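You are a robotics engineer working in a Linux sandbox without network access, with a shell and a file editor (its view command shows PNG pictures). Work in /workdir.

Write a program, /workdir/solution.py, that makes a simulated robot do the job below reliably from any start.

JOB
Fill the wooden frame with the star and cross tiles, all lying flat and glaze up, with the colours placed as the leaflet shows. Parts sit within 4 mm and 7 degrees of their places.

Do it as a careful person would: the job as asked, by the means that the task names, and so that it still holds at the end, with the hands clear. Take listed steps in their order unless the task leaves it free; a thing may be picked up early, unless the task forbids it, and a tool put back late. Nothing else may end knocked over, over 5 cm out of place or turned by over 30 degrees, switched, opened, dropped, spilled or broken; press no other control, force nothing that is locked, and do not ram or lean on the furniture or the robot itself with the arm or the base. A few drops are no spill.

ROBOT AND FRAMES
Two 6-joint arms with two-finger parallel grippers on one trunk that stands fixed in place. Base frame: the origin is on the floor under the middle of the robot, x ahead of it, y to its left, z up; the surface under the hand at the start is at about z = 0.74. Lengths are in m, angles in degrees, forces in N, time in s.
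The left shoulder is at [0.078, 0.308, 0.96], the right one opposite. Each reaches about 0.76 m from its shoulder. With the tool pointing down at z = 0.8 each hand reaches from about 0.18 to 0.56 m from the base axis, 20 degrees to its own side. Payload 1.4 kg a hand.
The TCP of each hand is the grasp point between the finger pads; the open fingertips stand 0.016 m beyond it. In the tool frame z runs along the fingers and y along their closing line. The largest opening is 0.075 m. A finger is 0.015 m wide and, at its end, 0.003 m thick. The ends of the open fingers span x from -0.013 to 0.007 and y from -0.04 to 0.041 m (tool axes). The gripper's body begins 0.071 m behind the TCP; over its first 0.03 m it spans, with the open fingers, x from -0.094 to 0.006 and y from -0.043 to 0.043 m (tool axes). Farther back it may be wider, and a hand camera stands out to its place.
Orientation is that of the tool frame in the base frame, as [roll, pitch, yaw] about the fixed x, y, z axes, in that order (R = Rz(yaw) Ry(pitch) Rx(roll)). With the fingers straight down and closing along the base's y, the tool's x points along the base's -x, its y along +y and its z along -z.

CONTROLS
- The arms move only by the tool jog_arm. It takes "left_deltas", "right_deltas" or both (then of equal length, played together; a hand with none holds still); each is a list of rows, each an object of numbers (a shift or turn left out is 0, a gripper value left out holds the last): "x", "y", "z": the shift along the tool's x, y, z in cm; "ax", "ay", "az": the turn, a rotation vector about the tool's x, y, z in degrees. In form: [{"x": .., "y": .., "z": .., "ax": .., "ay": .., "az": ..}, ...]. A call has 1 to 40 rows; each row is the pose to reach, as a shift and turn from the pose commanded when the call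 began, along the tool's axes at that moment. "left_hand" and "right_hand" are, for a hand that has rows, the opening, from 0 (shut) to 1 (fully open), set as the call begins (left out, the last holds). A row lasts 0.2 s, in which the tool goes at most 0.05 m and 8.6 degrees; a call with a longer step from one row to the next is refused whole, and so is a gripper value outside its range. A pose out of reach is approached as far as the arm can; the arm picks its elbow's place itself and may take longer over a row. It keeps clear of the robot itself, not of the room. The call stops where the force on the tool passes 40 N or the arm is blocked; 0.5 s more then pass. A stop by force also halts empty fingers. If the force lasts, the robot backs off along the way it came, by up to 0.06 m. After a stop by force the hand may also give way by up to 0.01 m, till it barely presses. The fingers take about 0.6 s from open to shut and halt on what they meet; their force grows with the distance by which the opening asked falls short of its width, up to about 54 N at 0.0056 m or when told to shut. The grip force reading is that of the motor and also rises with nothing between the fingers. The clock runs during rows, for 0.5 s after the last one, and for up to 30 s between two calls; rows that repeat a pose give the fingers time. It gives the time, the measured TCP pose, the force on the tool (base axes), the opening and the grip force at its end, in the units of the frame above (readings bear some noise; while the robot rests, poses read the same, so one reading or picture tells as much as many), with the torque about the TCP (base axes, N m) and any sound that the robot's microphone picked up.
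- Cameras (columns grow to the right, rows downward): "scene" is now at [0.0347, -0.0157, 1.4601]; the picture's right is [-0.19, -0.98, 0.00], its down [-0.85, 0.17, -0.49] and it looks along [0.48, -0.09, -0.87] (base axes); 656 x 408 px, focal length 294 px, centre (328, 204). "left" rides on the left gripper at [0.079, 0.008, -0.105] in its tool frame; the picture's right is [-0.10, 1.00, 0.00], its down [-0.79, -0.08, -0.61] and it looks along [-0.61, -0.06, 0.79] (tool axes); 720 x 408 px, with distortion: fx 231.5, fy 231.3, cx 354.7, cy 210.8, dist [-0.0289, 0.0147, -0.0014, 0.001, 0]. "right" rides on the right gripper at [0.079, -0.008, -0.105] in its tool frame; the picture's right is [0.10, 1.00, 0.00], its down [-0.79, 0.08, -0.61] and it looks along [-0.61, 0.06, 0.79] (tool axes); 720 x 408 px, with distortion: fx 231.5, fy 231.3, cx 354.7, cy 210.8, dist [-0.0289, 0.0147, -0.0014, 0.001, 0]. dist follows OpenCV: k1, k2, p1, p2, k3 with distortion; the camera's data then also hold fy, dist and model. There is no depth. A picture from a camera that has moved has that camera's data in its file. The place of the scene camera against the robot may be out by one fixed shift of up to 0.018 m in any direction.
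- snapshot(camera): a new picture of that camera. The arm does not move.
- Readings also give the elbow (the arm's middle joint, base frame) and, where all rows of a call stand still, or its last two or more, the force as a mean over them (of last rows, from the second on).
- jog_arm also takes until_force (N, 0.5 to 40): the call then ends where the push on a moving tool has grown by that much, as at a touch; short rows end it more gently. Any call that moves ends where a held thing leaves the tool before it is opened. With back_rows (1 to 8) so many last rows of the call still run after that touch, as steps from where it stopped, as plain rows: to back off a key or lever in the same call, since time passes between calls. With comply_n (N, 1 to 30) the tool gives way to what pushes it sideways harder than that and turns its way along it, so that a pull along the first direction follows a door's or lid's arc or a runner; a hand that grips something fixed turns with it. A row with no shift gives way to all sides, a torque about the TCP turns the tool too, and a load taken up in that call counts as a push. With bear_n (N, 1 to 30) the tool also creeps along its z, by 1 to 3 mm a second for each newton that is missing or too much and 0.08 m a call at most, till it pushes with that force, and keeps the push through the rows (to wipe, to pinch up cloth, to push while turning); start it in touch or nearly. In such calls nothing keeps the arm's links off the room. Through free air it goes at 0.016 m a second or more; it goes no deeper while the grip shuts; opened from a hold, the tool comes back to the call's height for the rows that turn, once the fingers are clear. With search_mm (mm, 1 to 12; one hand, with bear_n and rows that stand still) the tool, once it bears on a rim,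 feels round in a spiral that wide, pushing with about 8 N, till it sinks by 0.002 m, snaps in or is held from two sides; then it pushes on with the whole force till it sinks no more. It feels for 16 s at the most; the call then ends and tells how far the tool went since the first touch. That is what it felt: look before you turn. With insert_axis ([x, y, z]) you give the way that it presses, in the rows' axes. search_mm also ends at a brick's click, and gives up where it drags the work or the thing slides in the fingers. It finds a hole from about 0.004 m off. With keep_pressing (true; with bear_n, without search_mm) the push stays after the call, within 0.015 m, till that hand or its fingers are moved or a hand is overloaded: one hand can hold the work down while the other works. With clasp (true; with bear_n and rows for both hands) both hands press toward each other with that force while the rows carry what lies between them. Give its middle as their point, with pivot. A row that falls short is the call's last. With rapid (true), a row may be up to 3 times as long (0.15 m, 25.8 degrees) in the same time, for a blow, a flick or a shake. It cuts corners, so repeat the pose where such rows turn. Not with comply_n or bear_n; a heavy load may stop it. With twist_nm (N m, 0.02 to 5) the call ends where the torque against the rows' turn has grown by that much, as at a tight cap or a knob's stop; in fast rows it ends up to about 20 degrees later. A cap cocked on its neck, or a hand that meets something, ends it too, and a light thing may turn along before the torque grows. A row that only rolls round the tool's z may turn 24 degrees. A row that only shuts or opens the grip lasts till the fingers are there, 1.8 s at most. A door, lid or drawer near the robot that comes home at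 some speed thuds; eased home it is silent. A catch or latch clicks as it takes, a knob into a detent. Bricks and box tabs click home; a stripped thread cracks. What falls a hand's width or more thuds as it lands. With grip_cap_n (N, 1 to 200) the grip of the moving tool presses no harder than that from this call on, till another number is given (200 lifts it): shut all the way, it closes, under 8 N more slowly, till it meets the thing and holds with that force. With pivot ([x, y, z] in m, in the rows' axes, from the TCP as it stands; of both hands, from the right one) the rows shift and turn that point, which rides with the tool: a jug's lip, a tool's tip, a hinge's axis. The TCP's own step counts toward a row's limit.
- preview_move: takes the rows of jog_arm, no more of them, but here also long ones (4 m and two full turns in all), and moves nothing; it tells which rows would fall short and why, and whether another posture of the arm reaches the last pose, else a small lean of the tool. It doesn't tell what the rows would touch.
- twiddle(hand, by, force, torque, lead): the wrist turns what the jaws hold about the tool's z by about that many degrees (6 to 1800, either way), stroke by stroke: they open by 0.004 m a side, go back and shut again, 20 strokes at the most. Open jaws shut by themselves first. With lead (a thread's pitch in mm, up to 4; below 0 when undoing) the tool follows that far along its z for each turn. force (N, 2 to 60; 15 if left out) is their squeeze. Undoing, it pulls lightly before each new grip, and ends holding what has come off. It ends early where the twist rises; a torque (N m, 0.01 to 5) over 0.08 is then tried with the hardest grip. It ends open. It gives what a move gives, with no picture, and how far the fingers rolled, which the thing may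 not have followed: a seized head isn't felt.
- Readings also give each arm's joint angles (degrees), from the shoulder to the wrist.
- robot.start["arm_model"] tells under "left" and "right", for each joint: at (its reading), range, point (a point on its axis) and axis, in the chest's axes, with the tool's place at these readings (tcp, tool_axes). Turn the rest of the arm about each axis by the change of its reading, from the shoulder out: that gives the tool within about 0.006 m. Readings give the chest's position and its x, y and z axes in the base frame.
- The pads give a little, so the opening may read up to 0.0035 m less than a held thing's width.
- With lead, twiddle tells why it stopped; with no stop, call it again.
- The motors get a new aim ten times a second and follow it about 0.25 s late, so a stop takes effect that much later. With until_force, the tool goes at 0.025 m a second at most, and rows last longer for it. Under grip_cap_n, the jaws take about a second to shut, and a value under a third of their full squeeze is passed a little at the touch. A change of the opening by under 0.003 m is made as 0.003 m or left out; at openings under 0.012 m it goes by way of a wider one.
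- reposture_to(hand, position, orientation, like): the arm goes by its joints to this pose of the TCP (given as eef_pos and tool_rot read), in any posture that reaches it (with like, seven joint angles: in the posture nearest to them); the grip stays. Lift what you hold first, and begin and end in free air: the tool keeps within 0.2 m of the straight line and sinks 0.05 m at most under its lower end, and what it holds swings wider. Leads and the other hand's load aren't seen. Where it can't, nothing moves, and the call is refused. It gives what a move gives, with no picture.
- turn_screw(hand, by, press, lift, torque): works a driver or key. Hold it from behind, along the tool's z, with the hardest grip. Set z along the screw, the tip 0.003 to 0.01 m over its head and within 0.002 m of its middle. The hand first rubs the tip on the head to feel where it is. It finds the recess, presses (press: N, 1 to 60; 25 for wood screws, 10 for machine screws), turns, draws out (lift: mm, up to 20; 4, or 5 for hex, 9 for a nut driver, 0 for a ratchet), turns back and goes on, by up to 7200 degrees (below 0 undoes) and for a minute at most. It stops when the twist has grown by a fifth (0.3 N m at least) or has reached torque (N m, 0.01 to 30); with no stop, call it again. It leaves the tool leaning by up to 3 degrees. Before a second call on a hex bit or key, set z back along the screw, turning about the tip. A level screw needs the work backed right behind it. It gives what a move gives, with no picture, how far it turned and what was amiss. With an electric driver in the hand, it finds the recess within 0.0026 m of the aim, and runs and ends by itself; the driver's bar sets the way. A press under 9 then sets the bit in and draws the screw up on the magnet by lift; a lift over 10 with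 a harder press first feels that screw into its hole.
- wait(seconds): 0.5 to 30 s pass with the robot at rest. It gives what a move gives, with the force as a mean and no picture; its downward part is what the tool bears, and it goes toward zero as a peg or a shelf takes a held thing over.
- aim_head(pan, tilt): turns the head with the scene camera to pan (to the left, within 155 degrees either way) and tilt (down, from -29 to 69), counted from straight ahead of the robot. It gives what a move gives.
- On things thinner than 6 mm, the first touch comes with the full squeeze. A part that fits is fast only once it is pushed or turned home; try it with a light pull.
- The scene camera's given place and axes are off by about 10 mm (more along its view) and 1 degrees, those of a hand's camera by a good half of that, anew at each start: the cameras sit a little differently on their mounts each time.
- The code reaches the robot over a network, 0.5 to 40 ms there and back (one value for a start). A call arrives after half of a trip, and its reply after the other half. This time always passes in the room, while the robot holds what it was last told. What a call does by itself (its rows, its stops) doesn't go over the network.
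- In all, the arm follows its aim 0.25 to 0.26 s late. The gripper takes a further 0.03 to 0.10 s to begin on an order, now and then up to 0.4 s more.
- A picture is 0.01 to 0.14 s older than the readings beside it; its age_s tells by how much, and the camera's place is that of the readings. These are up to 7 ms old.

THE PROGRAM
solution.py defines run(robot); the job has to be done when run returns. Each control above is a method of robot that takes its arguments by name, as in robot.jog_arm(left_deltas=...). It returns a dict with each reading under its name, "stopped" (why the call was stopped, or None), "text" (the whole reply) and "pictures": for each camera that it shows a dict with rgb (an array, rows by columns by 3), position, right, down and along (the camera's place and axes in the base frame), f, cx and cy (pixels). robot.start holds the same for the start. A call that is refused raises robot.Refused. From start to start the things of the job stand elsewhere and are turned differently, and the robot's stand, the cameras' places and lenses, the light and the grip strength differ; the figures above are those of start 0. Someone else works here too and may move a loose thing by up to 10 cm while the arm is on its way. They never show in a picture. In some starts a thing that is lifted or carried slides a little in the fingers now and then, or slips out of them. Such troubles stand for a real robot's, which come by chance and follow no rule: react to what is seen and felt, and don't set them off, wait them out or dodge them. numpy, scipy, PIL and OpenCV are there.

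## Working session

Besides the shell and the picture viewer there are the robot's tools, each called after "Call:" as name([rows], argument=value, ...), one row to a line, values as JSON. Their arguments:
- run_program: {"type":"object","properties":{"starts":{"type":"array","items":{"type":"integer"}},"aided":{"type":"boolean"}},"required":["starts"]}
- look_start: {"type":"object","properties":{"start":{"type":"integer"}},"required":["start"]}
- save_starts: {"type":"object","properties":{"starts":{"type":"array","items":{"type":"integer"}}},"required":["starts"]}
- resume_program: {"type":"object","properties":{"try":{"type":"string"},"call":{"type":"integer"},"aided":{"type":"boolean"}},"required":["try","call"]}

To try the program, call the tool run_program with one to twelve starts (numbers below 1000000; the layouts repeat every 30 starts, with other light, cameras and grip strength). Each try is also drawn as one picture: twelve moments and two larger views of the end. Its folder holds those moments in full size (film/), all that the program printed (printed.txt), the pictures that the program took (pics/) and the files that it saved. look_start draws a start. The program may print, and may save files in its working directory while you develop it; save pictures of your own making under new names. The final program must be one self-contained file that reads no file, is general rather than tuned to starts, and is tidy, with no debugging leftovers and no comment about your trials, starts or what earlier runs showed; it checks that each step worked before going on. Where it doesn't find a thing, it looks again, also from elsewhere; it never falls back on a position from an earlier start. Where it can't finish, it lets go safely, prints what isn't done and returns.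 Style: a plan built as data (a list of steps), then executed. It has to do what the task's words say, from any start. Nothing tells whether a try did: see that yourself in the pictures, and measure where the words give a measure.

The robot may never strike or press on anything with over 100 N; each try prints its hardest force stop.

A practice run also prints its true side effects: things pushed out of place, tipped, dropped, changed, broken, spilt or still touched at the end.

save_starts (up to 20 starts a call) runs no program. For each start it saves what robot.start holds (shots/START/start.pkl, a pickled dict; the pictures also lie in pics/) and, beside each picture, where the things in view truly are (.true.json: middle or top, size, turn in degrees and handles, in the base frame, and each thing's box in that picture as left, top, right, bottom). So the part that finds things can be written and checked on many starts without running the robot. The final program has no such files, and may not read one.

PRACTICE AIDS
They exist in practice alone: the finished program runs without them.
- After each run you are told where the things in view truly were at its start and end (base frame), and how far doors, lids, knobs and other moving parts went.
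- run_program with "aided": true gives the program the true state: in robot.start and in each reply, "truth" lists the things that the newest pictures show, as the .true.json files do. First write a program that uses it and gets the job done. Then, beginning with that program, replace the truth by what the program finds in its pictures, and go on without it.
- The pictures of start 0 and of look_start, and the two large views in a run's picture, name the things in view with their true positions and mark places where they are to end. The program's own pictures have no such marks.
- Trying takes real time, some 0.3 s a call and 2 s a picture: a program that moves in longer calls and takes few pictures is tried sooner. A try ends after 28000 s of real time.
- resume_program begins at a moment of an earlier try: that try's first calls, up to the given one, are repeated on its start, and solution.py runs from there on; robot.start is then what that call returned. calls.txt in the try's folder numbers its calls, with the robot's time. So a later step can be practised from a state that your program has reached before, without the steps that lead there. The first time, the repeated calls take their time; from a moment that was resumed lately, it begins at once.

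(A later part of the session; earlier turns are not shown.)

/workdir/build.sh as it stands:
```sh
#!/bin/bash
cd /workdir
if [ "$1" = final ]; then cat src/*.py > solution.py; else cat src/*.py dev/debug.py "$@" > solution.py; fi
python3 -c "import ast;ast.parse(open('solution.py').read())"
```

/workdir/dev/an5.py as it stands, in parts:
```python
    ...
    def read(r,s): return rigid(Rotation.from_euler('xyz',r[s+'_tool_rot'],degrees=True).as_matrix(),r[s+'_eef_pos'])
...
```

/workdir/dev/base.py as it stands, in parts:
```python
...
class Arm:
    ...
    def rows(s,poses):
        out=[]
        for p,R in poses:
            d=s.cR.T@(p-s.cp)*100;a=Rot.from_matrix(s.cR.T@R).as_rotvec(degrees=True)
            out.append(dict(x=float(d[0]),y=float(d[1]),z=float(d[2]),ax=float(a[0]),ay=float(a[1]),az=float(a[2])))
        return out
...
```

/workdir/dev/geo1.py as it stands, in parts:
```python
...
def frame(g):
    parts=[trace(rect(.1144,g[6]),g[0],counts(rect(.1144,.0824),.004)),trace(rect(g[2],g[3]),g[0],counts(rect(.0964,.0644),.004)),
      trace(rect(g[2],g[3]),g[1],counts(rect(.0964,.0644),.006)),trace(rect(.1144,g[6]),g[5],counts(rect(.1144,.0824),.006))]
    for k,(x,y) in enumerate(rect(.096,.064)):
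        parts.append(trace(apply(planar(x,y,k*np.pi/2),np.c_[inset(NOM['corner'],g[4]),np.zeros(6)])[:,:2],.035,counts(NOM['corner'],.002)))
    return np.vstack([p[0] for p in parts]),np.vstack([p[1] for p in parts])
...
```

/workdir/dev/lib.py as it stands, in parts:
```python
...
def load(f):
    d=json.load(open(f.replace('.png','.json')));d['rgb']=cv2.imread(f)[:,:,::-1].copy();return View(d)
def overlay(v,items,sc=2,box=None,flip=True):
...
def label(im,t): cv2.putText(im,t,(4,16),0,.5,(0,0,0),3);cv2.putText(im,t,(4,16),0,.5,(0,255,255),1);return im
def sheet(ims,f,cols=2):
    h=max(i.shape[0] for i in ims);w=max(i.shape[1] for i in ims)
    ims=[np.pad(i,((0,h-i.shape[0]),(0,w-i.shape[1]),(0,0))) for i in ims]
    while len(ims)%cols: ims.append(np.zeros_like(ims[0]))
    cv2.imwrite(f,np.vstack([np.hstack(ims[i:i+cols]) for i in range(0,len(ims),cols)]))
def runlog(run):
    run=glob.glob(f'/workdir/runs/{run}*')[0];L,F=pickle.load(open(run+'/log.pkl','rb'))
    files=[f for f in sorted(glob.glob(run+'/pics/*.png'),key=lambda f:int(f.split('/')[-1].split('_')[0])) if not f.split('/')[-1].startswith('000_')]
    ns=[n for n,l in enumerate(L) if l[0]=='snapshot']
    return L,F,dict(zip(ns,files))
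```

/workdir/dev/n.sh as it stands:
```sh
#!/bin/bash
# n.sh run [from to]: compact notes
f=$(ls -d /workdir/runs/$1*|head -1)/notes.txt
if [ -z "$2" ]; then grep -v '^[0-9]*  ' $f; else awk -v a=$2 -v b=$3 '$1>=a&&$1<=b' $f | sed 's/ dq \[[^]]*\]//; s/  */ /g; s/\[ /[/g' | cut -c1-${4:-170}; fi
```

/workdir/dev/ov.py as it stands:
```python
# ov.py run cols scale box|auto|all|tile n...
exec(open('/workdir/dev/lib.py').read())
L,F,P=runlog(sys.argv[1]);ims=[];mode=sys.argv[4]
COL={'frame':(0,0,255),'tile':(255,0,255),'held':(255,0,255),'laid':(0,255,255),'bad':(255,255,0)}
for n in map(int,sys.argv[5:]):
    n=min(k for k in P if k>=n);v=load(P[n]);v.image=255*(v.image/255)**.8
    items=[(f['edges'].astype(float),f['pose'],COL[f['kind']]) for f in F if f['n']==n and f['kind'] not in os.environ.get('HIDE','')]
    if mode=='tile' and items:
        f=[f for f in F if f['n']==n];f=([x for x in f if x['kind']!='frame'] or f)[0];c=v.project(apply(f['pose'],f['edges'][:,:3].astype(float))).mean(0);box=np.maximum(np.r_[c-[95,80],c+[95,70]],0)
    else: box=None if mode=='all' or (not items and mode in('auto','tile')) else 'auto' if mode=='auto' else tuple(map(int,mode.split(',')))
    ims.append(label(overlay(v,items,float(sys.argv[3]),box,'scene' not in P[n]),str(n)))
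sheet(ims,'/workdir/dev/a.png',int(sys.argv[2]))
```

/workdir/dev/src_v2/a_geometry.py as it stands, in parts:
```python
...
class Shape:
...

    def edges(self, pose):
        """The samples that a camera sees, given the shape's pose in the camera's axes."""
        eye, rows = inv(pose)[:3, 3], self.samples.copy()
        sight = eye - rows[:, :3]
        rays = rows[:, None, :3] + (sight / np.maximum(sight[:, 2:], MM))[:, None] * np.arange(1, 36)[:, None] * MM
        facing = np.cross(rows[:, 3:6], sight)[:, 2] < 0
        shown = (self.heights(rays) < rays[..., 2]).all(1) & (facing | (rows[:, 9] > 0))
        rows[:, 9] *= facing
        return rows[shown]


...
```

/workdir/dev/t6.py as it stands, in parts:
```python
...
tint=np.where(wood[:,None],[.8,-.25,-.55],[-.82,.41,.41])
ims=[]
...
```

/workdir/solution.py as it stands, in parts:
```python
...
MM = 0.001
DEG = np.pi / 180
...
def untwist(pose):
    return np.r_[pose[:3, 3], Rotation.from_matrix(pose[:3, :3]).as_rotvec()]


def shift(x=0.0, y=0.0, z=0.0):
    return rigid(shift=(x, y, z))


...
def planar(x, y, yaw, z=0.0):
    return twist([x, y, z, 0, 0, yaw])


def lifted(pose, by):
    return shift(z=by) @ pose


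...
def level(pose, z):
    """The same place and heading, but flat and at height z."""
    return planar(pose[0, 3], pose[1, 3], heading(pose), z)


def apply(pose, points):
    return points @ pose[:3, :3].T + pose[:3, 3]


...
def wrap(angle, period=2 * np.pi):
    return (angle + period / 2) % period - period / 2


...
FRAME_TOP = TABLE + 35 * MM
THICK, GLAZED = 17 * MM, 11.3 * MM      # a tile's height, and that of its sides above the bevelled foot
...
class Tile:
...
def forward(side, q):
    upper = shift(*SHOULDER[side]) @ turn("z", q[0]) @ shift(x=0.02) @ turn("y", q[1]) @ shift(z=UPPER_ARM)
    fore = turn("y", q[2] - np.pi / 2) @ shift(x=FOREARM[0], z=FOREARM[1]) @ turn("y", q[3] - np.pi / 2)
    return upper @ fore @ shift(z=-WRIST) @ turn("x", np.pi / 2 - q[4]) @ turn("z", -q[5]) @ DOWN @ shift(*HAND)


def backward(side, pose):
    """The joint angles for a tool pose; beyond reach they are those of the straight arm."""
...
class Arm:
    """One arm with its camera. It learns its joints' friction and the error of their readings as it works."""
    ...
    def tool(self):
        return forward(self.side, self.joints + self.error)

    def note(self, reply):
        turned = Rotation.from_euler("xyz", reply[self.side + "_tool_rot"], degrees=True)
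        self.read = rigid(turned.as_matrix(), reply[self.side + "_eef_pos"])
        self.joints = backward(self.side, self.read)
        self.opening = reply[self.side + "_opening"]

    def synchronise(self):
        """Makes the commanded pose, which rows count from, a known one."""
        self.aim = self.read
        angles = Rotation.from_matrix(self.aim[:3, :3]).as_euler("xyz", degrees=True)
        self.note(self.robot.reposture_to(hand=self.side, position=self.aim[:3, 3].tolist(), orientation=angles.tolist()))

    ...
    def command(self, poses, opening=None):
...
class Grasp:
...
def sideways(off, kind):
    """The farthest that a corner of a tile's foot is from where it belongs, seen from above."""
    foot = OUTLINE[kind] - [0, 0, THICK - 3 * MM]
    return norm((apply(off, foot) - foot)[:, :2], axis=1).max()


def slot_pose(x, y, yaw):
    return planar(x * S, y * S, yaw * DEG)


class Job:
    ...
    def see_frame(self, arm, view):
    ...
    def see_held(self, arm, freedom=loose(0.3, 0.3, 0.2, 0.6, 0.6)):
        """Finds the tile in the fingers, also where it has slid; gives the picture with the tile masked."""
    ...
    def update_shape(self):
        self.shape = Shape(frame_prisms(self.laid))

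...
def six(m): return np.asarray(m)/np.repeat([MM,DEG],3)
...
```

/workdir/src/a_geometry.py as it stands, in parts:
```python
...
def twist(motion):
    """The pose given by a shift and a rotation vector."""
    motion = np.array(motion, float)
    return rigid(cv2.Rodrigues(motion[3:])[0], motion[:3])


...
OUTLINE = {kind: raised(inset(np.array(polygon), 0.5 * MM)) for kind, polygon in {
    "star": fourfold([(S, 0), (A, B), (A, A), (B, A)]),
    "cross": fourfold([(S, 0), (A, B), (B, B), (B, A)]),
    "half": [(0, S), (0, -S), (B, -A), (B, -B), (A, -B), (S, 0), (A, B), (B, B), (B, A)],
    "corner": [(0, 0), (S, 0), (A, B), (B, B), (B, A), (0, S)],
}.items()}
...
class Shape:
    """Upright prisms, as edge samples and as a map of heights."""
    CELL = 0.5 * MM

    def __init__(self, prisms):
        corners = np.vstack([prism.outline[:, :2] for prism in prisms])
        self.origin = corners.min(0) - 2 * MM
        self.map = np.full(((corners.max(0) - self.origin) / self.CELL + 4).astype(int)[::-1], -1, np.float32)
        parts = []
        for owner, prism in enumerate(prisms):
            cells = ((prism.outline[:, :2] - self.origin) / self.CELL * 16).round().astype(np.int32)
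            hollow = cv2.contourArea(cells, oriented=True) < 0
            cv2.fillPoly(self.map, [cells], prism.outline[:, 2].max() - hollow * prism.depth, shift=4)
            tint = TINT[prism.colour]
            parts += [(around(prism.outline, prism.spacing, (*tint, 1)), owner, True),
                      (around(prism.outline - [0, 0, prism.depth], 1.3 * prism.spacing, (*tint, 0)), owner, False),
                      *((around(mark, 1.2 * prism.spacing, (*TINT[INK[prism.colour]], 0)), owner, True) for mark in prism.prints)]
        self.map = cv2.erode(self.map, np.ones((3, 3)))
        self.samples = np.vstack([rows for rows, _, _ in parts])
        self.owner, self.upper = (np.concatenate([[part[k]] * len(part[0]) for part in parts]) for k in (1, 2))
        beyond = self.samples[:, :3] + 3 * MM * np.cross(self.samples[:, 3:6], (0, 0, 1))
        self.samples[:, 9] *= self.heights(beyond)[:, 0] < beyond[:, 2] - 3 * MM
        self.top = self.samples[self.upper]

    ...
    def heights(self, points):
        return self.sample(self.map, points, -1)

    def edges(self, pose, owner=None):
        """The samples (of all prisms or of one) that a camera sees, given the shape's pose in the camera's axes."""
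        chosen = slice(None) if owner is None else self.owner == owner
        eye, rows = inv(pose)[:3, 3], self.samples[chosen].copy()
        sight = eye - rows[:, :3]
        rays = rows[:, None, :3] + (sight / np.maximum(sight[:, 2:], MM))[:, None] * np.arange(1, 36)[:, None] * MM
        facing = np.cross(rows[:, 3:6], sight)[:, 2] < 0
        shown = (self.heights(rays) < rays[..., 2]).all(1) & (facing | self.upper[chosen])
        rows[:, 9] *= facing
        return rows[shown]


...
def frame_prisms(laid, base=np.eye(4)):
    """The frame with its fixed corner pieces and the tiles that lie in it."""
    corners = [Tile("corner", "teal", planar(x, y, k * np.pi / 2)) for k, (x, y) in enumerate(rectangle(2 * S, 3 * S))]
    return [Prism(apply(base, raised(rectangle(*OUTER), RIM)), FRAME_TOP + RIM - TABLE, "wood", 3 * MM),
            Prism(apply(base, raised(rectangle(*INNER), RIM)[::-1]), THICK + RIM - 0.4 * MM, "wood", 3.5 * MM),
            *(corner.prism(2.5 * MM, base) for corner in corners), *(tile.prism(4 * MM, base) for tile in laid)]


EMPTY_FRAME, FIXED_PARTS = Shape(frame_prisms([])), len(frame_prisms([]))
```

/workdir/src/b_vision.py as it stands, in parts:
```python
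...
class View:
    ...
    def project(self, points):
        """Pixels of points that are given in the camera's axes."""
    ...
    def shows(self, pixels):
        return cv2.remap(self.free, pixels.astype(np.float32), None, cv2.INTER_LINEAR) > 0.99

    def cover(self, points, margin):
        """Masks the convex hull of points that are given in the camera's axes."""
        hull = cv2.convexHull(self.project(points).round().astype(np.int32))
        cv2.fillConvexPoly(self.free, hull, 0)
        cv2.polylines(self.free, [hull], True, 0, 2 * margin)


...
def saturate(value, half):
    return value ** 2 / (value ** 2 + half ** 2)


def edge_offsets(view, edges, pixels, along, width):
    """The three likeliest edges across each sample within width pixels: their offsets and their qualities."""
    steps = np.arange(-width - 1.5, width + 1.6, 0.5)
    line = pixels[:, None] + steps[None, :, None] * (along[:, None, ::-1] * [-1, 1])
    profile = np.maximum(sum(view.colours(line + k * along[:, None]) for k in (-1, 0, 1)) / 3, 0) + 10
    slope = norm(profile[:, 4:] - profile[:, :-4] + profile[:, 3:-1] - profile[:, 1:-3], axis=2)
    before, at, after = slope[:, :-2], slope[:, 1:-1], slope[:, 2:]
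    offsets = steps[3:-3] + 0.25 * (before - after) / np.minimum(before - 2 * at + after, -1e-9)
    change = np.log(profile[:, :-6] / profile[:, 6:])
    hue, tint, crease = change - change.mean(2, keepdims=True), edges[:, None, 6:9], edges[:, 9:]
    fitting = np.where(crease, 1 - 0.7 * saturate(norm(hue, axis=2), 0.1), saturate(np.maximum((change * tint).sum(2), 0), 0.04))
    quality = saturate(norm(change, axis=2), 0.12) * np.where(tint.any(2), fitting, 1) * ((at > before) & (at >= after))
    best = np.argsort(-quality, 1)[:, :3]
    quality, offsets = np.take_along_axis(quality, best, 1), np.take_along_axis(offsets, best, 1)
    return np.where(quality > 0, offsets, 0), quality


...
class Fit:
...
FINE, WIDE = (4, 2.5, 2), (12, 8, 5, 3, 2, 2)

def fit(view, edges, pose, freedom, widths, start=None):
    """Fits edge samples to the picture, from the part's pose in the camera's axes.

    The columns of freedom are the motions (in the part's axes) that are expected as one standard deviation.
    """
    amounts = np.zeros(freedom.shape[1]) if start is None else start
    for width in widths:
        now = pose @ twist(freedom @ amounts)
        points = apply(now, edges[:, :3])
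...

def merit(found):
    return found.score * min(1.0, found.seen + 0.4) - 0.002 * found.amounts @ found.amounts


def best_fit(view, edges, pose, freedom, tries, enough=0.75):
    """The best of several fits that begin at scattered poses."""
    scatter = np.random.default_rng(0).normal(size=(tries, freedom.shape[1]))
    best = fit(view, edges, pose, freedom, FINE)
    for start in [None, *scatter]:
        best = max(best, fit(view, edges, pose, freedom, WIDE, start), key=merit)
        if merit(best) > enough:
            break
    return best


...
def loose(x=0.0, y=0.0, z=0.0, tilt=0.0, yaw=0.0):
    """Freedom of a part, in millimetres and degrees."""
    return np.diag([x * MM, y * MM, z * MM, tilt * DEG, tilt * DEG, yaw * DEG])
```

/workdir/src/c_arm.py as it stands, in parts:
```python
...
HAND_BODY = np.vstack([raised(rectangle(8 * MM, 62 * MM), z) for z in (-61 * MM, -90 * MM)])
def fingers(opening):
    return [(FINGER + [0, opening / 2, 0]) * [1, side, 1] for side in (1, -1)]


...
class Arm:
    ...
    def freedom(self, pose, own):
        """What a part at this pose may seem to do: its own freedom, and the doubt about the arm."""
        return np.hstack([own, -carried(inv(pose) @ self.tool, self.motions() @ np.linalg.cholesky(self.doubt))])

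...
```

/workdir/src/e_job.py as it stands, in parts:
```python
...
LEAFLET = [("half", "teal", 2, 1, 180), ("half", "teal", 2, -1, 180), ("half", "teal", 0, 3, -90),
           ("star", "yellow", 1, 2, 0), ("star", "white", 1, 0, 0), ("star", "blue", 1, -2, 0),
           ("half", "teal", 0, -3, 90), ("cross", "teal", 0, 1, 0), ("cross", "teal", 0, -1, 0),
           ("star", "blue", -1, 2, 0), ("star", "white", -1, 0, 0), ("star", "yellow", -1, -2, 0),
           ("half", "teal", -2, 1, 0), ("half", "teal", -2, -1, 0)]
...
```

```bash
cd /workdir; cat > dev/state.py <<'E'
# state.py run call -> prints python that restores the job at that call
exec(open('/workdir/dev/lib.py').read())
L,F,P=runlog(sys.argv[1]);n=int(sys.argv[2])
fr=[f for f in F if f['kind']=='frame' and f['n']<=n][-1];h=[f for f in F if f['kind']=='held' and f['n']<=n][-1]
print('STATE=',dict(side=fr['side'],cam=fr['cam'].tolist(),tool=fr['tool'].tolist(),frame=(fr['tool']@fr['cam']@fr['pose']).tolist(),held=(h['cam']@h['pose']).tolist(),tile=h['tile'],laid=[(k,c,p.tolist()) for k,c,p in fr['laid']]))
E
python3 dev/state.py 020 493 > dev/x5s.py
cat > dev/x5.py <<'E'

def restore(robot):
    job=Job.__new__(Job);job.robot=robot;arm=Arm.__new__(Arm);sync=Arm.synchronise;Arm.synchronise=lambda s:None;arm=Arm(robot,STATE['side']);Arm.synchronise=sync
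    arm.camera=np.array(STATE['cam']);arm.error=backward(arm.side,np.array(STATE['tool']))-arm.joints;arm.doubt=np.eye(6)*(.4*DEG)**2;arm.frame=level(np.array(STATE['frame']),FRAME_TOP)
    arm.synchronise()
    job.arms={arm.side:arm};job.busy=arm;job.laid=[Tile(k,c,np.array(p)) for k,c,p in STATE['laid']];job.update_shape();job.held=Tile(*STATE['tile'],np.array(STATE['held']));job.width=arm.opening;job.tiles=[];job.hints=[];job.setbacks=0
    _last['grasp']=Grasp(arm.side,inv(job.held.pose),0,0,0,0)
    return job,arm
def truth_off(slot):
    T=_last.get('truth') or []
    fr=[t for t in T if t['name']=='tile frame'];ys=[t for t in T if t['name']=='yellow star tile']
    if not fr or not ys: return 'no truth'
    f=planar(*fr[0]['centre'][:2],wrap((fr[0]['yaw']+90)*DEG,np.pi),FRAME_TOP);y=min(ys,key=lambda t:norm(t['centre'][:2]-(f@slot)[:2,3]))
    return 'true %s yaw %s tilt %s'%(apply(inv(f@slot),np.array(y['centre'])+[0,0,.0085])*1e3,wrap(y['yaw']-fr[0]['yaw'],45),y['tilt'])
def stir(arm,reach,turns=3,per=10):
    order=backward(arm.side,arm.aim);order[3:]=arm.joints[3:]+arm.bias[3:];rows=[]
    for k in range(1,turns*per+1):
        r=(2.5*MM+(reach-2.5*MM)*k/(turns*per));a=2*np.pi*k/per
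        rows.append(forward(arm.side,order+np.array([0,0,0,r/.25*np.cos(a),r/.18*np.sin(a),1.8*DEG*np.sin(1.7*a)])))
    arm.command(rows+[forward(arm.side,order)]*2)
def _run(robot):
    job,arm=restore(robot);slot=slot_pose(-1,-2,-90);tile=job.held;_last['slot']=slot
    def goal(place,h): return arm.frame@lifted(place,h)@inv(tile.pose)
    def offset(place):
        job.see_frame(arm,job.see_held(arm));off=inv(arm.frame@place)@arm.tool@tile.pose;return off[2,3],sideways(off,tile.kind)
    def nudge(place,h,slack,learn=True): arm.nudge(goal(place,h),apply(tile.pose,np.array([0,0,3*MM-THICK])),slack,learn=learn)
    def show(t): print(t,_N[0],six(untwist(inv(arm.frame@slot)@arm.tool@tile.pose)),truth_off(slot),flush=True)
    offset(slot);show('start')
    for method,dx,dy in [('stir',.5,.5),('search',.5,.5),('stir',2,0),('search',2,0),('stir',-4,-1),('search',-4,-1),('stir',-1,2),('search',-1,2),('stir',-1,-4),('search',-1,-4)]:
        place=slot@shift(dx*MM,dy*MM)
        for k in range(6):
            h,m=offset(place)
            if m<1.0*MM and 18.5*MM<h<25*MM: break
            nudge(place if h>17.5*MM else inv(arm.frame)@arm.tool@tile.pose@shift(z=-h),21*MM,1.5*MM)
        print(method,dx,dy);show('  above')
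        nudge(place,9*MM,MM,False);h,m=offset(place);show('  pressed')
        if h<14*MM: continue
        t=_last['clock']
        if method=='stir': stir(arm,9*MM)
        else:
            r=robot.jog_arm(**{arm.side+'_deltas':[{}]*3},bear_n=4,search_mm=6);arm.note(r);print('  ',r['stopped'],r['text'][:330].replace('\n',' | '))
        offset(place);show('  after %.1f s'%(_last['clock']-t))
        if method=='search': arm.synchronise()
E
./build.sh dev/x5s.py dev/x5.py; grep -n "_last.update" solution.py
```

```text
1313:            _LOG.append((name,kw,d));_last.update(d)
```

Call:
resume_program(try="020_start1", call=493, aided=true)

```text
start 1: the program crashed; ended at 874 s after 53 calls; force stops 0; side effects: trivet frame is still touched; star tile2 is still touched; picture: runs/021_start1/film.png
truly, at the start (base frame, m): tile frame middle [0.453, -0.017, 0.757], turned -104.0 degrees; blue star tile middle [0.386, 0.251, 0.754], turned -92.0 degrees; yellow star tile middle [0.475, 0.335, 0.754], turned -66.0 degrees; cross tile middle [0.569, 0.285, 0.754], turned -72.0 degrees; yellow star tile middle [0.39, 0.339, 0.754], turned -53.0 degrees; white star tile middle [0.471, 0.247, 0.754], turned -40.0 degrees; white star tile middle [0.478, 0.424, 0.754], turned -79.0 degrees; blue star tile middle [0.393, 0.427, 0.754], turned -27.0 degrees; half cross tile middle [0.408, -0.218, 0.754], turned -85.0 degrees; cross tile middle [0.572, -0.262, 0.754], turned -100.0 degrees; half cross tile middle [0.408, -0.399, 0.754], turned -98.0 degrees; half cross tile middle [0.407, -0.304, 0.754], turned -20.0 degrees; half cross tile middle [0.459, -0.395, 0.754], turned 85.0 degrees; half cross tile middle [0.469, -0.311, 0.754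], turned 100.0 degrees; half cross tile middle [0.474, -0.226, 0.754], turned 175.0 degrees; right tile tray middle [0.53, -0.308, 0.747], turned -90.0 degrees
truly, at the end (base frame, m): tile frame middle [0.33, 0.001, 0.757], turned -98.0 degrees; blue star tile middle [0.353, -0.067, 0.766], turned -99.0 degrees; yellow star tile middle [0.288, -0.056, 0.776], turned 172.0 degrees; cross tile middle [0.327, -0.03, 0.766], turned -98.0 degrees; yellow star tile middle [0.369, 0.061, 0.766], turned -98.0 degrees; white star tile middle [0.362, -0.003, 0.766], turned -53.0 degrees; white star tile middle [0.297, 0.005, 0.766], turned -142.0 degrees; blue star tile middle [0.306, 0.067, 0.766], turned -97.0 degrees; half cross tile middle [0.408, -0.218, 0.754], turned -85.0 degrees; cross tile middle [0.334, 0.032, 0.766], turned -97.0 degrees; half cross tile middle [0.373, -0.037, 0.766], turned 82.0 degrees; half cross tile middle [0.383, 0.027, 0.766], turned 82.0 degrees; half cross tile middle [0.318, -0.078, 0.766], turned -11.0 degrees; half cross tile middle [0.469, -0.311, 0.754], turned 100.0 degrees; half cross tile middle [0.34, 0.081, 0.766], turned 172.0 degrees; yellow t-shirt middle [0.351, -0.609, 0.773], its own corners (two of the hem, then the upper outer ends) [[0.287, -0.604, 0.741], [0.325, -0.614, 0.741], [0.376, -0.702, 0.741], [0.301, -0.53, 0.741]], the middle of its top edge [0.448, -0.625, 0.741], 22% lying open
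0.3  1.6 17.7  0.1  0.9  0.8] true [ 1.6  2.0 16.5] yaw 1.0 tilt 1
search 0.5 0.5
  above 23 [ 0.4  0.7 19.8 -0.3  0.7  0.0] true [ 1.8  1.0 18.5] yaw 0.0 tilt 1
  pressed 25 [ 2.3  1.2 18.0 -0.7  0.6  0.0] true [ 3.8  1.3 17.5] yaw 0.0 tilt 1
   None clock: 811.7 | left_eef_pos: [0.296, -0.0558, 0.8036] | left_tool_rot: [179.9, 8.6, 101.8] | left_ft_force: [-2.7, 2.8, 3.8] | left_mean force: [-0.77, 0.54, 4.43] | left_ft_torque: [-0.06, -0.08, 0.0] | left_opening: 0.0536 | left_grasp_force: 49.7 | left_joint angles: [57.4, 44.0, 0.0, 83.7, 44.3, 87.1, -20.6] | left_elbow: [0.1701, 0.1288, 1.1
  after 17.5 s 27 [-1.5  4.2 18.4 -1.6  0.3 -0.6] true [-0.8  4.7 17.5] yaw -1.0 tilt 2
stir 2 0
  above 33 [ 1.5 -0.1 21.6 -1.0  0.3 -0.1] true [ 1.9 -0.0 20.5] yaw 0.0 tilt 1
  pressed 35 [ 2.7  1.0 18.3 -0.9  0.6  0.2] true [ 2.8  1.1 17.5] yaw 0.0 tilt 1
  after 7.7 s 37 [ 3.5  4.5 18.0 -0.3  0.9  0.5] true [ 4.2  5.4 17.5] yaw 1.0 tilt 1
search 2 0
  above 49 [ 3.8  0.7 22.2 -0.1  0.5 -0.1] true [ 3.8  1.3 20.5] yaw 0.0 tilt 1
  pressed 51 [ 3.0  1.1 18.0 -0.1  0.8  0.1] true [ 3.8  1.3 16.5] yaw 0.0 tilt 1
   stopped in row 3 (left hand): it sank and bears again, or is held from two sides; the commanded pose is now the measured one clock: 874.3 | left_eef_pos: [0.2912, -0.053, 0.7953] | left_tool_rot: [178.8, 9.9, 103.1] | left_ft_force: [-0.3, 0.4, 1.1] | left_mean force: [0.17, 0.61, 4.32] | left_ft_torque: [-0.01, 0.07, -0.01] | left_opening: 0.0536 | left_grasp_force: 48.4 | left_joint angles: [57.9, 42.4, 0.0, 88.7, 39.2, 87.9, -18.7] | left_elbow: [0.1651, 0.1321, 1.1
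Traceback (most recent call last):
  File "solution.py", line 1391, in run
    try: _run(_Rec(robot))
         ~~~~^^^^^^^^^^^^^
  File "solution.py", line 1437, in _run
    offset(place);show('  after %.1f s'%(_last['clock']-t))
    ~~~~~~^^^^^^^
  File "solution.py", line 1420, in offset
    job.see_frame(arm,job.see_held(arm));off=inv(arm.frame@place)@arm.tool@tile.pose;return off[2,3],sideways(off,tile.kind)
    ~~~~~~~~~~~~~^^^^^^^^^^^^^^^^^^^^^^^
  File "solution.py", line 1325, in g
    try: r=f(s,*a,**k)
           ~^^^^^^^^^^
  File "solution.py", line 916, in see_frame
    raise Trouble("the frame is not where it was")
<run_path>.Trouble: the frame is not where it was
```

```bash
cd /workdir; cat runs/021*/printed.txt | cut -c1-200 | head -30; dev/n.sh 021 1 53 | grep -v held | cut -c1-150 | tail -42
```

```text
start 2 [ 0.2  0.1 17.3  0.3  0.6  0.0] true [ 0.9 -0.2 16.5] yaw 0.0 tilt 1
stir 0.5 0.5
  above 14 [ 1.6  1.0 21.8 -0.0  0.6 -0.2] true [ 2.8  1.1 21.5] yaw 0.0 tilt 1
  pressed 16 [ 0.3  0.6 17.5  0.1  0.7 -0.0] true [ 1.8  1.0 16.5] yaw 0.0 tilt 1
  after 7.8 s 18 [ 0.3  1.6 17.7  0.1  0.9  0.8] true [ 1.6  2.0 16.5] yaw 1.0 tilt 1
search 0.5 0.5
  above 23 [ 0.4  0.7 19.8 -0.3  0.7  0.0] true [ 1.8  1.0 18.5] yaw 0.0 tilt 1
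  pressed 25 [ 2.3  1.2 18.0 -0.7  0.6  0.0] true [ 3.8  1.3 17.5] yaw 0.0 tilt 1
   None clock: 811.7 | left_eef_pos: [0.296, -0.0558, 0.8036] | left_tool_rot: [179.9, 8.6, 101.8] | left_ft_force: [-2.7, 2.8, 3.8] | left_mean force: [-0.77, 0.54, 4.43] | left_ft_torque: [-0.06, -0
  after 17.5 s 27 [-1.5  4.2 18.4 -1.6  0.3 -0.6] true [-0.8  4.7 17.5] yaw -1.0 tilt 2
stir 2 0
  above 33 [ 1.5 -0.1 21.6 -1.0  0.3 -0.1] true [ 1.9 -0.0 20.5] yaw 0.0 tilt 1
  pressed 35 [ 2.7  1.0 18.3 -0.9  0.6  0.2] true [ 2.8  1.1 17.5] yaw 0.0 tilt 1
  after 7.7 s 37 [ 3.5  4.5 18.0 -0.3  0.9  0.5] true [ 4.2  5.4 17.5] yaw 1.0 tilt 1
search 2 0
  above 49 [ 3.8  0.7 22.2 -0.1  0.5 -0.1] true [ 3.8  1.3 20.5] yaw 0.0 tilt 1
  pressed 51 [ 3.0  1.1 18.0 -0.1  0.8  0.1] true [ 3.8  1.3 16.5] yaw 0.0 tilt 1
   stopped in row 3 (left hand): it sank and bears again, or is held from two sides; the commanded pose is now the measured one clock: 874.3 | left_eef_pos: [0.2912, -0.053, 0.7953] | left_tool_rot: [
Traceback (most recent call last):
  File "solution.py", line 1391, in run
    try: _run(_Rec(robot))
         ~~~~^^^^^^^^^^^^^
  File "solution.py", line 1437, in _run
    offset(place);show('  after %.1f s'%(_last['clock']-t))
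    ~~~~~~^^^^^^^
  File "solution.py", line 1420, in offset
7 frame (335 4 775.0 -8.1) sc 0.59 seen 0.48 OFF [-1.4 -1.3 18.0 -0.1 1.1 0.1] miss 2.2
8 move l 3 want [0.0 -0.4 0.0 -0.3 0.0 0.1] err [-0.1 0.0 -0.1 0.3 -0.0 0.1] rtz [-0.9 -0.3 0.2] bias [0.0 -0.4 -0.4 -0.2 -0.1 -0.0]
9 frame (335 4 775.0 -8.3) sc 0.61 seen 0.47 OFF [-0.2 -0.4 20.9 -0.1 0.7 -0.2] miss 0.7
10 move l 3 want [0.0 0.0 0.0 -0.3 -0.1 -0.1] err [-0.0 0.0 -0.0 -0.3 -0.1 -0.3] rtz [1.3 0.0 -0.0] bias [0.0 -0.4 -0.4 -0.1 0.0 0.1]
11 frame (334 4 775.0 -8.1) sc 0.61 seen 0.48 OFF [2.0 1.1 21.3 0.2 0.4 0.1] miss 2.3
12 move l 3 want [0.0 0.0 0.0 0.3 -0.1 0.1] err [0.1 -0.1 0.2 -0.4 -0.1 0.0] rtz [1.2 0.7 0.3] bias [0.0 -0.4 -0.7 0.1 0.0 0.1]
13 frame (335 4 775.0 -8.2) sc 0.61 seen 0.49 OFF [1.8 1.6 21.6 0.2 0.5 0.2] miss 2.4
14 move l 3 want [0.0 0.0 0.0 0.4 0.1 0.2] err [0.0 -0.0 -0.0 -0.2 0.1 0.2] rtz [1.0 -0.2 0.2] bias [0.0 -0.4 -0.7 0.2 -0.0 0.0]
15 move l 3 want [0.2 1.8 0.0 -1.0 0.4 -0.0] err [-0.0 -1.0 -0.1 0.8 -0.3 -0.4] rtz [-0.2 0.4 7.6] bias [0.0 -0.4 -0.7 0.2 -0.0 0.0]
16 frame (336 5 775.0 -7.9) sc 0.61 seen 0.48 OFF [0.3 0.6 17.5 0.1 0.7 -0.0] miss 0.6
18 frame (336 5 775.0 -8.1) sc 0.59 seen 0.49 OFF [0.3 1.6 17.7 0.1 0.9 0.8] miss 2.1
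19 frame (336 5 775.0 -8.1) sc 0.59 seen 0.49 OFF [0.3 1.6 17.8 0.1 1.0 0.8] miss 2.1
20 move l 3 want [0.0 -0.5 0.0 0.4 0.5 0.7] err [-0.1 -0.0 0.1 -0.3 -0.2 -0.3] rtz [0.7 -0.4 -0.1] bias [0.0 -0.3 -0.7 0.3 0.1 0.2]
21 frame (335 4 775.0 -8.4) sc 0.61 seen 0.49 OFF [0.0 1.7 19.6 -0.2 1.0 0.5] miss 2.0
22 move l 3 want [0.0 0.0 0.0 0.1 0.5 0.4] err [-0.1 -0.1 0.1 -0.0 -0.1 -0.1] rtz [-0.3 -0.3 0.2] bias [0.0 -0.3 -0.7 0.3 0.2 0.2]
23 frame (334 3 775.0 -8.4) sc 0.61 seen 0.48 OFF [0.4 0.7 19.8 -0.3 0.7 0.0] miss 0.7
24 move l 3 want [0.0 1.5 0.0 -1.1 0.1 0.0] err [-0.0 -1.0 -0.2 0.7 0.1 0.1] rtz [1.3 -0.7 8.1] bias [0.0 -0.3 -0.7 0.3 0.2 0.2]
25 frame (334 3 775.0 -8.4) sc 0.61 seen 0.48 OFF [2.3 1.2 18.0 -0.7 0.6 0.0] miss 2.4
27 frame (335 4 775.0 -8.3) sc 0.52 seen 0.50 OFF [-1.5 4.2 18.4 -1.6 0.3 -0.6] miss 4.4
29 frame (335 4 775.0 -8.4) sc 0.51 seen 0.50 OFF [-1.4 4.2 18.8 -1.5 0.1 -0.6] miss 4.4
30 move l 3 want [-1.1 -0.3 0.0 0.1 -1.3 -1.6] err [0.1 0.2 -0.0 0.3 0.4 0.4] rtz [-1.8 -0.5 -1.1] bias [-0.0 -0.4 -0.7 0.2 -0.1 0.0]
31 frame (335 4 775.0 -8.2) sc 0.51 seen 0.48 OFF [1.0 -1.7 18.8 -1.4 0.6 -0.6] miss 2.5
32 move l 3 want [0.0 -0.3 0.0 -0.3 -0.4 -0.5] err [-0.0 0.0 -0.1 0.3 -0.2 -0.1] rtz [-0.4 0.3 0.4] bias [-0.0 -0.4 -0.7 0.0 0.0 0.1]
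33 frame (335 4 775.0 -8.0) sc 0.51 seen 0.47 OFF [1.5 -0.1 21.6 -1.0 0.3 -0.1] miss 1.6
34 move l 3 want [0.0 1.8 0.0 -1.3 0.0 -0.1] err [-0.0 -1.1 -0.1 0.8 0.0 -0.1] rtz [0.5 -0.2 8.2] bias [-0.0 -0.4 -0.7 0.0 0.0 0.1]
35 frame (335 3 775.0 -8.1) sc 0.51 seen 0.48 OFF [2.7 1.0 18.3 -0.9 0.6 0.2] miss 2.8
37 frame (335 3 775.0 -8.3) sc 0.52 seen 0.48 OFF [3.5 4.5 18.0 -0.3 0.9 0.5] miss 5.8
38 frame (335 3 775.0 -8.3) sc 0.52 seen 0.48 OFF [3.5 4.4 18.0 -0.3 1.0 0.6] miss 5.7
39 move l 3 want [0.0 -0.4 0.0 1.1 0.8 0.4] err [0.0 -0.2 -0.0 -0.3 -0.0 -0.1] rtz [1.9 0.2 1.7] bias [-0.0 -0.3 -0.7 0.2 0.0 0.1]
40 frame (335 3 775.0 -8.4) sc 0.51 seen 0.48 OFF [3.3 1.1 21.6 -1.3 0.9 0.2] miss 3.3
41 move l 3 want [-0.2 -1.7 3.2 -3.0 -0.3 0.1] err [-0.2 0.3 -1.1 0.6 0.0 0.2] rtz [3.6 -1.2 2.6] bias [0.0 -0.5 -0.1 -0.1 0.0 0.0]
42 frame (335 4 775.0 -8.5) sc 0.51 seen 0.49 OFF [6.3 1.1 23.4 0.1 -0.3 -0.4] miss 6.7
43 move l 3 want [0.0 0.3 0.0 0.6 -0.7 -0.3] err [-0.0 0.1 -0.1 -0.1 -0.1 -0.3] rtz [0.9 0.2 -0.3] bias [0.0 -0.5 -0.1 -0.1 0.1 0.2]
44 frame (335 4 775.0 -8.3) sc 0.51 seen 0.49 OFF [2.8 0.8 21.7 0.0 0.6 0.1] miss 2.8
45 move l 3 want [0.0 0.0 0.0 0.2 0.1 0.0] err [0.1 -0.0 0.1 0.2 0.2 0.4] rtz [-1.0 0.5 -0.0] bias [0.0 -0.5 -0.1 -0.1 -0.0 -0.0]
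46 frame (336 4 775.0 -8.2) sc 0.51 seen 0.47 OFF [1.0 -0.5 21.8 -0.3 0.9 -0.4] miss 1.2
47 move l 3 want [0.0 0.0 0.0 -0.3 0.0 -0.4] err [0.1 0.1 -0.1 0.2 -0.1 -0.1] rtz [-0.9 0.7 -0.2] bias [0.0 -0.5 -0.1 -0.3 -0.0 0.0]
48 frame (336 4 775.0 -8.0) sc 0.51 seen 0.48 OFF [1.2 -0.7 21.7 -0.4 1.0 0.0] miss 1.3
49 move l 3 want [0.0 0.0 0.0 -0.3 0.0 0.0] err [-0.0 -0.0 -0.1 -0.2 0.1 0.0] rtz [1.7 -0.5 0.5] bias [0.0 -0.5 -0.1 -0.1 -0.0 0.0]
50 move l 3 want [0.2 1.9 0.0 -0.9 0.3 0.1] err [-0.1 -1.2 0.1 0.5 -0.3 -0.0] rtz [1.1 0.5 8.8] bias [0.0 -0.5 -0.1 -0.1 -0.0 0.0]
51 frame (336 5 775.0 -8.0) sc 0.52 seen 0.48 OFF [3.0 1.1 18.0 -0.1 0.8 0.1] miss 3.1
53 TROUBLE in see_frame the frame is not where it was sc 0.22
```

```bash
cd /workdir; rm -f dev/a.png; python3 dev/ov.py 021 3 2.4 230,130,450,300 1 13 25 37 51 53
```

```text
(no output)
```

View /workdir/dev/a.png

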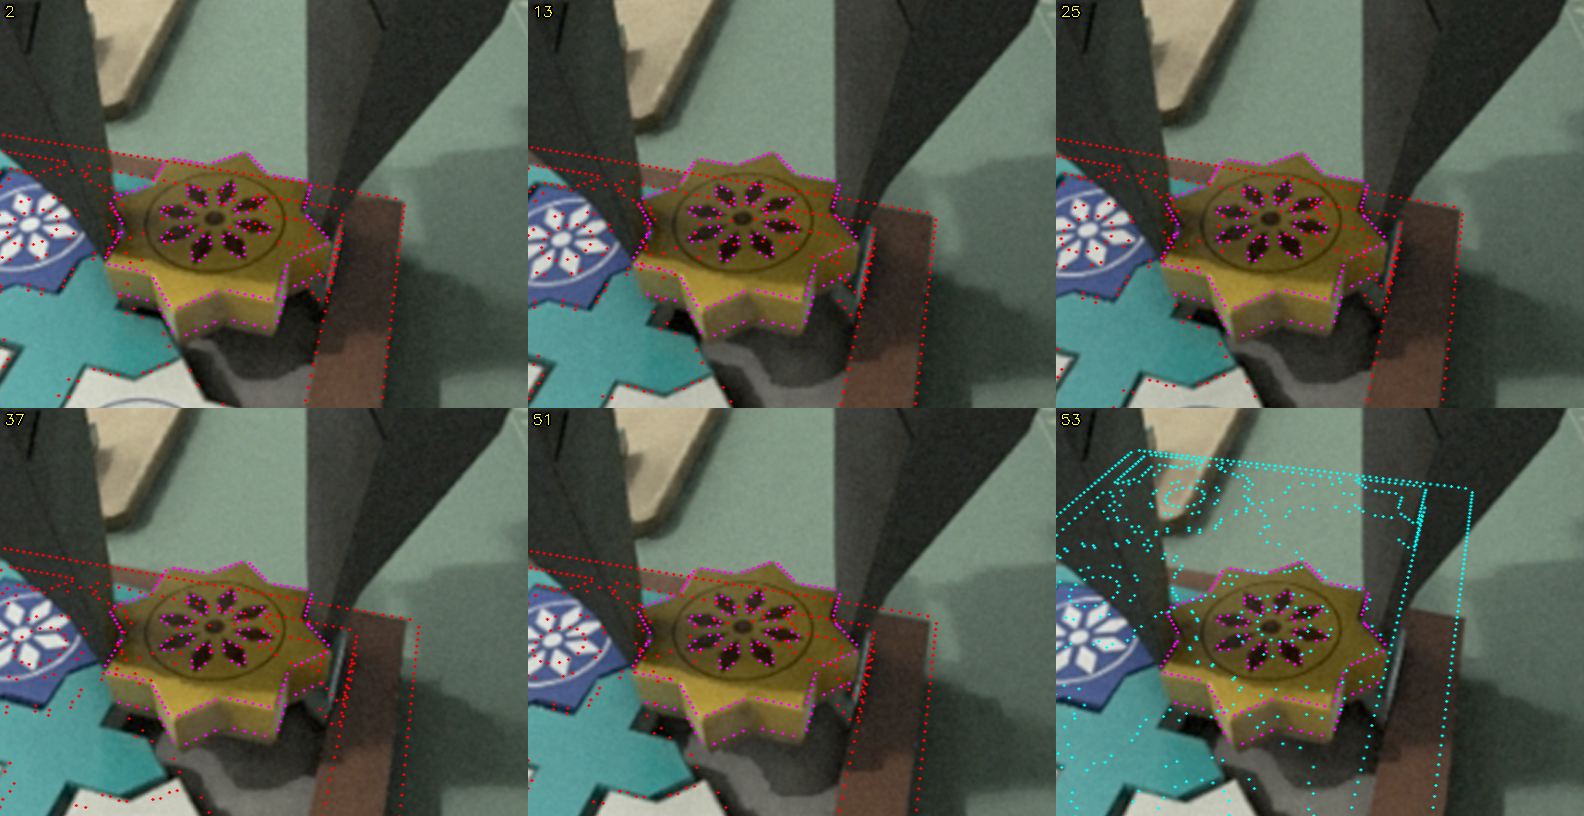

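```bash
cd /workdir; cp -r src dev/src_v3; python3 - <<'E'
import re
p='src/a_geometry.py';s=open(p).read()
s=s.replace('''        self.samples = np.vstack([rows for rows, _, _ in parts])
        self.owner, self.upper = (np.concatenate([[part[k]] * len(part[0]) for part in parts]) for k in (1, 2))
''','''        self.samples = np.vstack([np.c_[rows, np.full(len(rows), owner)] for rows, owner, _ in parts])
        self.upper = np.concatenate([[upper] * len(rows) for rows, _, upper in parts])
''')
s=s.replace('''    def edges(self, pose, owner=None):
        """The samples (of all prisms or of one) that a camera sees, given the shape's pose in the camera's axes."""
        chosen = slice(None) if owner is None else self.owner == owner
        eye, rows = inv(pose)[:3, 3], self.samples[chosen].copy()
''','''    def edges(self, pose):
        """The samples that a camera sees, given the shape's pose in the camera's axes."""
        eye, rows = inv(pose)[:3, 3], self.samples.copy()
''')
s=s.replace("(facing | self.upper[chosen])","(facing | self.upper)")
s=s.replace('"""Upright prisms, as edge samples and as a map of heights."""','"""Upright prisms, as edge samples (each row ends with the number of its prism) and as a map of heights."""')
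open(p,'w').write(s)
p='src/b_vision.py';s=open(p).read()
s=s.replace('''edges[:, None, 6:9], edges[:, 9:]
    fitting = np.where(crease, 1 - 0.7 * saturate(norm(hue, axis=2), 0.1), saturate(np.maximum((change * tint).sum(2), 0), 0.04))
''','''edges[:, None, 6:9], edges[:, 9:10]
    glare = np.clip((profile[:, :-6].min(2) - 170) / 40, 0, 1) * (tint.sum(2) > -1)
    contrast = np.maximum((change * tint).sum(2), np.maximum(glare * change.mean(2), 0))
    fitting = np.where(crease, 1 - 0.7 * saturate(norm(hue, axis=2), 0.1), saturate(contrast, 0.04))
''')
old=s[s.index('def fit(view'):s.index('def merit')]
new='''def fit(view, edges, pose, freedom, widths, start=None, play=None):
    """Fits edge samples to the picture, from the part's pose in the camera's axes.

    The columns of freedom are the motions (in the part's axes) that are expected as one standard deviation.
    Play gives further such motions, of single samples; their amounts come first.
    """
    play = np.zeros((len(edges), 3, 0)) if play is None else play
    inner = play.shape[2]
    amounts = np.r_[np.zeros(inner), np.zeros(freedom.shape[1]) if start is None else start]
    for width in widths:
        now = pose @ twist(freedom @ amounts[inner:])
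        points = apply(now, edges[:, :3] + play @ amounts[:inner])
        pixels = view.project(points)
        shown = view.shows(pixels[None])[0]
        used = shown & ((edges[:, 9] == 0) | (width < 5))
        if (shown & (edges[:, 9] == 0)).sum() < 12:
            return Fit(now, amounts, np.eye(len(amounts)), 0.0, 0.0)
        rows, points, pixels = edges[used], points[used], pixels[used]
        along = view.project(points + 0.1 * MM * rows[:, 3:6] @ now[:3, :3].T) - pixels
        along /= norm(along, axis=1)[:, None] + 1e-12
        across = along[:, ::-1] * [-1, 1] * view.focus / points[:, 2:]
        pull = np.c_[across, -(across * points[:, :2]).sum(1) / points[:, 2]] @ now[:3, :3]
        jacobian = np.c_[np.einsum("ni,nik->nk", pull, play[used]), np.c_[pull, np.cross(rows[:, :3], pull)] @ freedom]
        offsets, quality = edge_offsets(view, rows, pixels, along, width)
        step = np.zeros(len(amounts))
        for blur in np.geomspace(width / 2, max(width / 5, 0.7), 5):
            match = quality * np.exp(-0.5 * ((offsets - (jacobian @ step)[:, None]) / blur) ** 2)
            weights = match / (match.sum(1, keepdims=True) + 0.15) / max(blur, 0.8) ** 2
            information = jacobian.T @ (jacobian * weights.sum(1)[:, None]) + np.eye(len(amounts))
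            step = np.linalg.solve(information, jacobian.T @ (weights * offsets).sum(1) - amounts)
        amounts = amounts + step
    score = np.average(match.max(1), weights=1 - 0.7 * rows[:, 9])
    return Fit(pose @ twist(freedom @ amounts[inner:]), amounts, inv(information), score, shown.mean())


'''
s=s.replace(old,new)
s=s.replace("- 0.002 * found.amounts @ found.amounts","- 0.002 * found.amounts[-12:] @ found.amounts[-12:]")
s=s.replace('''def best_fit(view, edges, pose, freedom, tries, enough=0.75):''','''def best_fit(view, edges, pose, freedom, tries, enough=0.75, play=None):''')
s=s.replace("best = fit(view, edges, pose, freedom, FINE)","best = fit(view, edges, pose, freedom, FINE, None, play)")
s=s.replace("fit(view, edges, pose, freedom, WIDE, start), key=merit)","fit(view, edges, pose, freedom, WIDE, start, play), key=merit)")
s+='''

def play_of(edges, tiles, spread):
    """How the samples of a frame move when each of the tiles in it shifts along x or y, or turns."""
    play = np.zeros((len(edges), 3, len(tiles), 3))
    for k, tile in enumerate(tiles):
        own = edges[:, 10] == FIXED_PARTS + k
        play[own, :, k, :2] = spread * np.eye(3, 2)
        play[own, :, k, 2] = np.cross((0, 0, spread / S), edges[own, :3] - tile.pose[:3, 3])
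    return play.reshape(len(edges), 3, -1)
'''
open(p,'w').write(s)
E
cat > dev/t16.py <<'E'
# articulated frame fit on logged pictures: t16.py run n...
exec(open('/workdir/dev/lib.py').read())
L,F,P=runlog(sys.argv[1]);ims=[]
def tiles_true(n):
    T=L[n][2].get('truth') or [];fr=[t for t in T if t['name']=='tile frame']
    if not fr: return None
    f=planar(*fr[0]['centre'][:2],wrap((fr[0]['yaw']+90)*DEG,np.pi),FRAME_TOP)
    return [(t['name'],apply(inv(f),np.array(t['centre']))[:2]) for t in T if t['name'].endswith(' tile')]
for n in map(int,sys.argv[2:]):
    n=min(k for k in P if k>=n);fr=[x for x in F if x['n']<=n and x['kind']=='frame'][-1];v=load(P[n]);v.pose=np.eye(4)
    held=[x for x in F if x['n']==n and x['kind']=='held']
    op=held[0]['op'] if held else .075
    for finger in fingers(op):
        for part in (finger[:2],finger[1:]): v.cover(apply(inv(fr['cam']),part.reshape(-1,3)),2)
    v.cover(apply(inv(fr['cam']),HAND_BODY),4)
    if held: k=held[0]['tile'][0];v.cover(apply(held[0]['pose'],np.vstack([OUTLINE[k],OUTLINE[k]-[0,0,THICK]])),2)
    laid=[Tile(k,c,slot_pose(*p)) for k,c,*p in LEAFLET[:len(fr['laid'])]];shape=Shape(frame_prisms(laid));e=shape.edges(fr['pose'])
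    free=np.hstack([loose(3,3,0,0,1.5),loose(1,1,2,.6,.5)])
    a=best_fit(v,e,fr['pose'],free,3,.9);t0=time.time();sp=1*MM;pl_=play_of(e,laid,sp);b=best_fit(v,e,fr['pose'],free,3,.9,pl_);dt=time.time()-t0
    am=b.amounts[:3*len(laid)].reshape(-1,3)
    print(n,'logged %.2f rigid %.2f artic %.2f seen %.2f  %.1fs'%(fr['score'],a.score,b.score,b.seen,dt),'moved',untwist(inv(fr['pose'])@b.pose)/np.repeat([MM,DEG],3))
    print('   ',' '.join('%s(%.1f %.1f %.1f)'%(t.kind[0],m[0],m[1],m[2]*sp/S/DEG) for t,m in zip(laid,am)))
    T=tiles_true(n)
    if T:
        s=''
        for t in laid:
            c=apply(t.pose,np.array([15.9*MM*(t.kind=='half'),0,0]))[:2];m=min(T,key=lambda u:norm(u[1]-c));s+=' %s(%.1f %.1f)    '%(t.kind[0],*(m[1]-c)*1e3)
        print('   '+s)
    e2=e.copy();e2[:,:3]+=pl_@b.amounts[:3*len(laid)]
    ims.append(label(overlay(v,[(e2,b.pose,(0,0,255))],3,'auto'),str(n)))
sheet(ims,'/workdir/dev/a.png',2)
E
rm -f dev/a.png; python3 dev/t16.py 021 2 25 37 53
```

```text
2 logged 0.60 rigid 0.55 artic 0.66 seen 0.47  0.1s moved [-0.26 -0.36 -0.69  0.08 -0.5   0.19]
    h(0.5 2.1 0.1) h(-0.1 0.7 2.3) h(0.0 0.0 0.0) s(-0.5 0.9 0.6) s(-0.0 0.1 0.7) s(-1.4 -0.0 0.1) h(-0.0 0.1 0.1) c(-1.2 -0.8 -1.0) c(-0.6 -1.2 -0.2) s(0.9 -1.0 2.2) s(-0.3 -0.7 -0.9)
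    h(0.6 1.0)     h(-1.4 0.3)     h(-1.2 0.2)     s(-1.8 0.6)     s(-1.7 -0.8)     s(-2.8 -0.4)     h(-4.0 1.1)     c(-1.3 -1.0)     c(-2.5 -0.6)     s(-0.9 -2.2)     s(-1.0 -1.6)    
25 logged 0.61 rigid 0.57 artic 0.67 seen 0.49  0.1s moved [ 0.27 -2.34 -2.79 -0.19 -0.39  0.03]
    h(0.4 1.6 -0.1) h(-0.3 -0.7 1.3) h(0.0 0.0 0.0) s(-0.6 1.1 0.8) s(-0.1 0.2 0.7) s(-1.2 0.1 -0.2) h(-0.0 0.3 0.2) c(-0.8 -0.8 -1.9) c(0.1 -0.8 0.1) s(1.3 -1.9 -0.8) s(-0.4 -0.7 -0.5)
    h(0.6 1.0)     h(-1.4 0.3)     h(-1.2 0.2)     s(-1.8 0.6)     s(-1.7 -0.8)     s(-2.8 -0.4)     h(-3.0 1.2)     c(-1.3 -1.0)     c(-1.5 -0.4)     s(-0.9 -2.2)     s(-1.0 -1.6)    
37 logged 0.52 rigid 0.50 artic 0.69 seen 0.49  0.1s moved [ 3.19 -1.59 -0.19  0.18 -1.05  0.19]
    h(0.6 -0.2 0.2) h(0.3 -0.9 0.4) h(0.0 0.0 0.0) s(-0.6 0.7 0.5) s(1.6 0.8 0.8) s(1.6 -0.3 -0.4) h(0.0 -0.0 -0.0) c(-1.5 -0.9 0.4) c(2.3 1.2 2.9) s(1.1 -1.6 0.3) s(-0.5 -0.2 0.7)
    h(0.6 1.0)     h(-0.4 0.5)     h(-1.2 0.2)     s(-1.8 0.6)     s(0.1 0.5)     s(0.1 0.1)     h(-2.0 1.3)     c(-0.4 -0.8)     c(1.3 1.0)     s(-0.9 -2.2)     s(-1.1 -0.6)    
53 logged 0.52 rigid 0.51 artic 0.68 seen 0.49  0.1s moved [-0.07 -1.03 -0.82 -0.18 -0.5  -0.14]
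    h(0.5 -0.2 0.1) h(0.3 -1.2 0.5) h(0.0 0.0 0.0) s(-0.6 0.5 0.3) s(1.6 0.6 0.9) s(1.6 -0.6 -0.6) h(0.0 -0.1 -0.1) c(-1.4 -1.1 0.7) c(0.4 1.9 0.5) s(0.0 0.0 0.0) s(-0.4 -0.4 0.5)
    h(0.6 1.0)     h(-0.4 0.5)     h(-1.2 0.2)     s(-1.8 0.6)     s(0.1 0.5)     s(0.1 0.1)     h(-0.9 0.5)     c(-0.4 -0.8)     c(1.3 1.0)     s(-0.9 -2.2)     s(-1.1 -0.6)    
```

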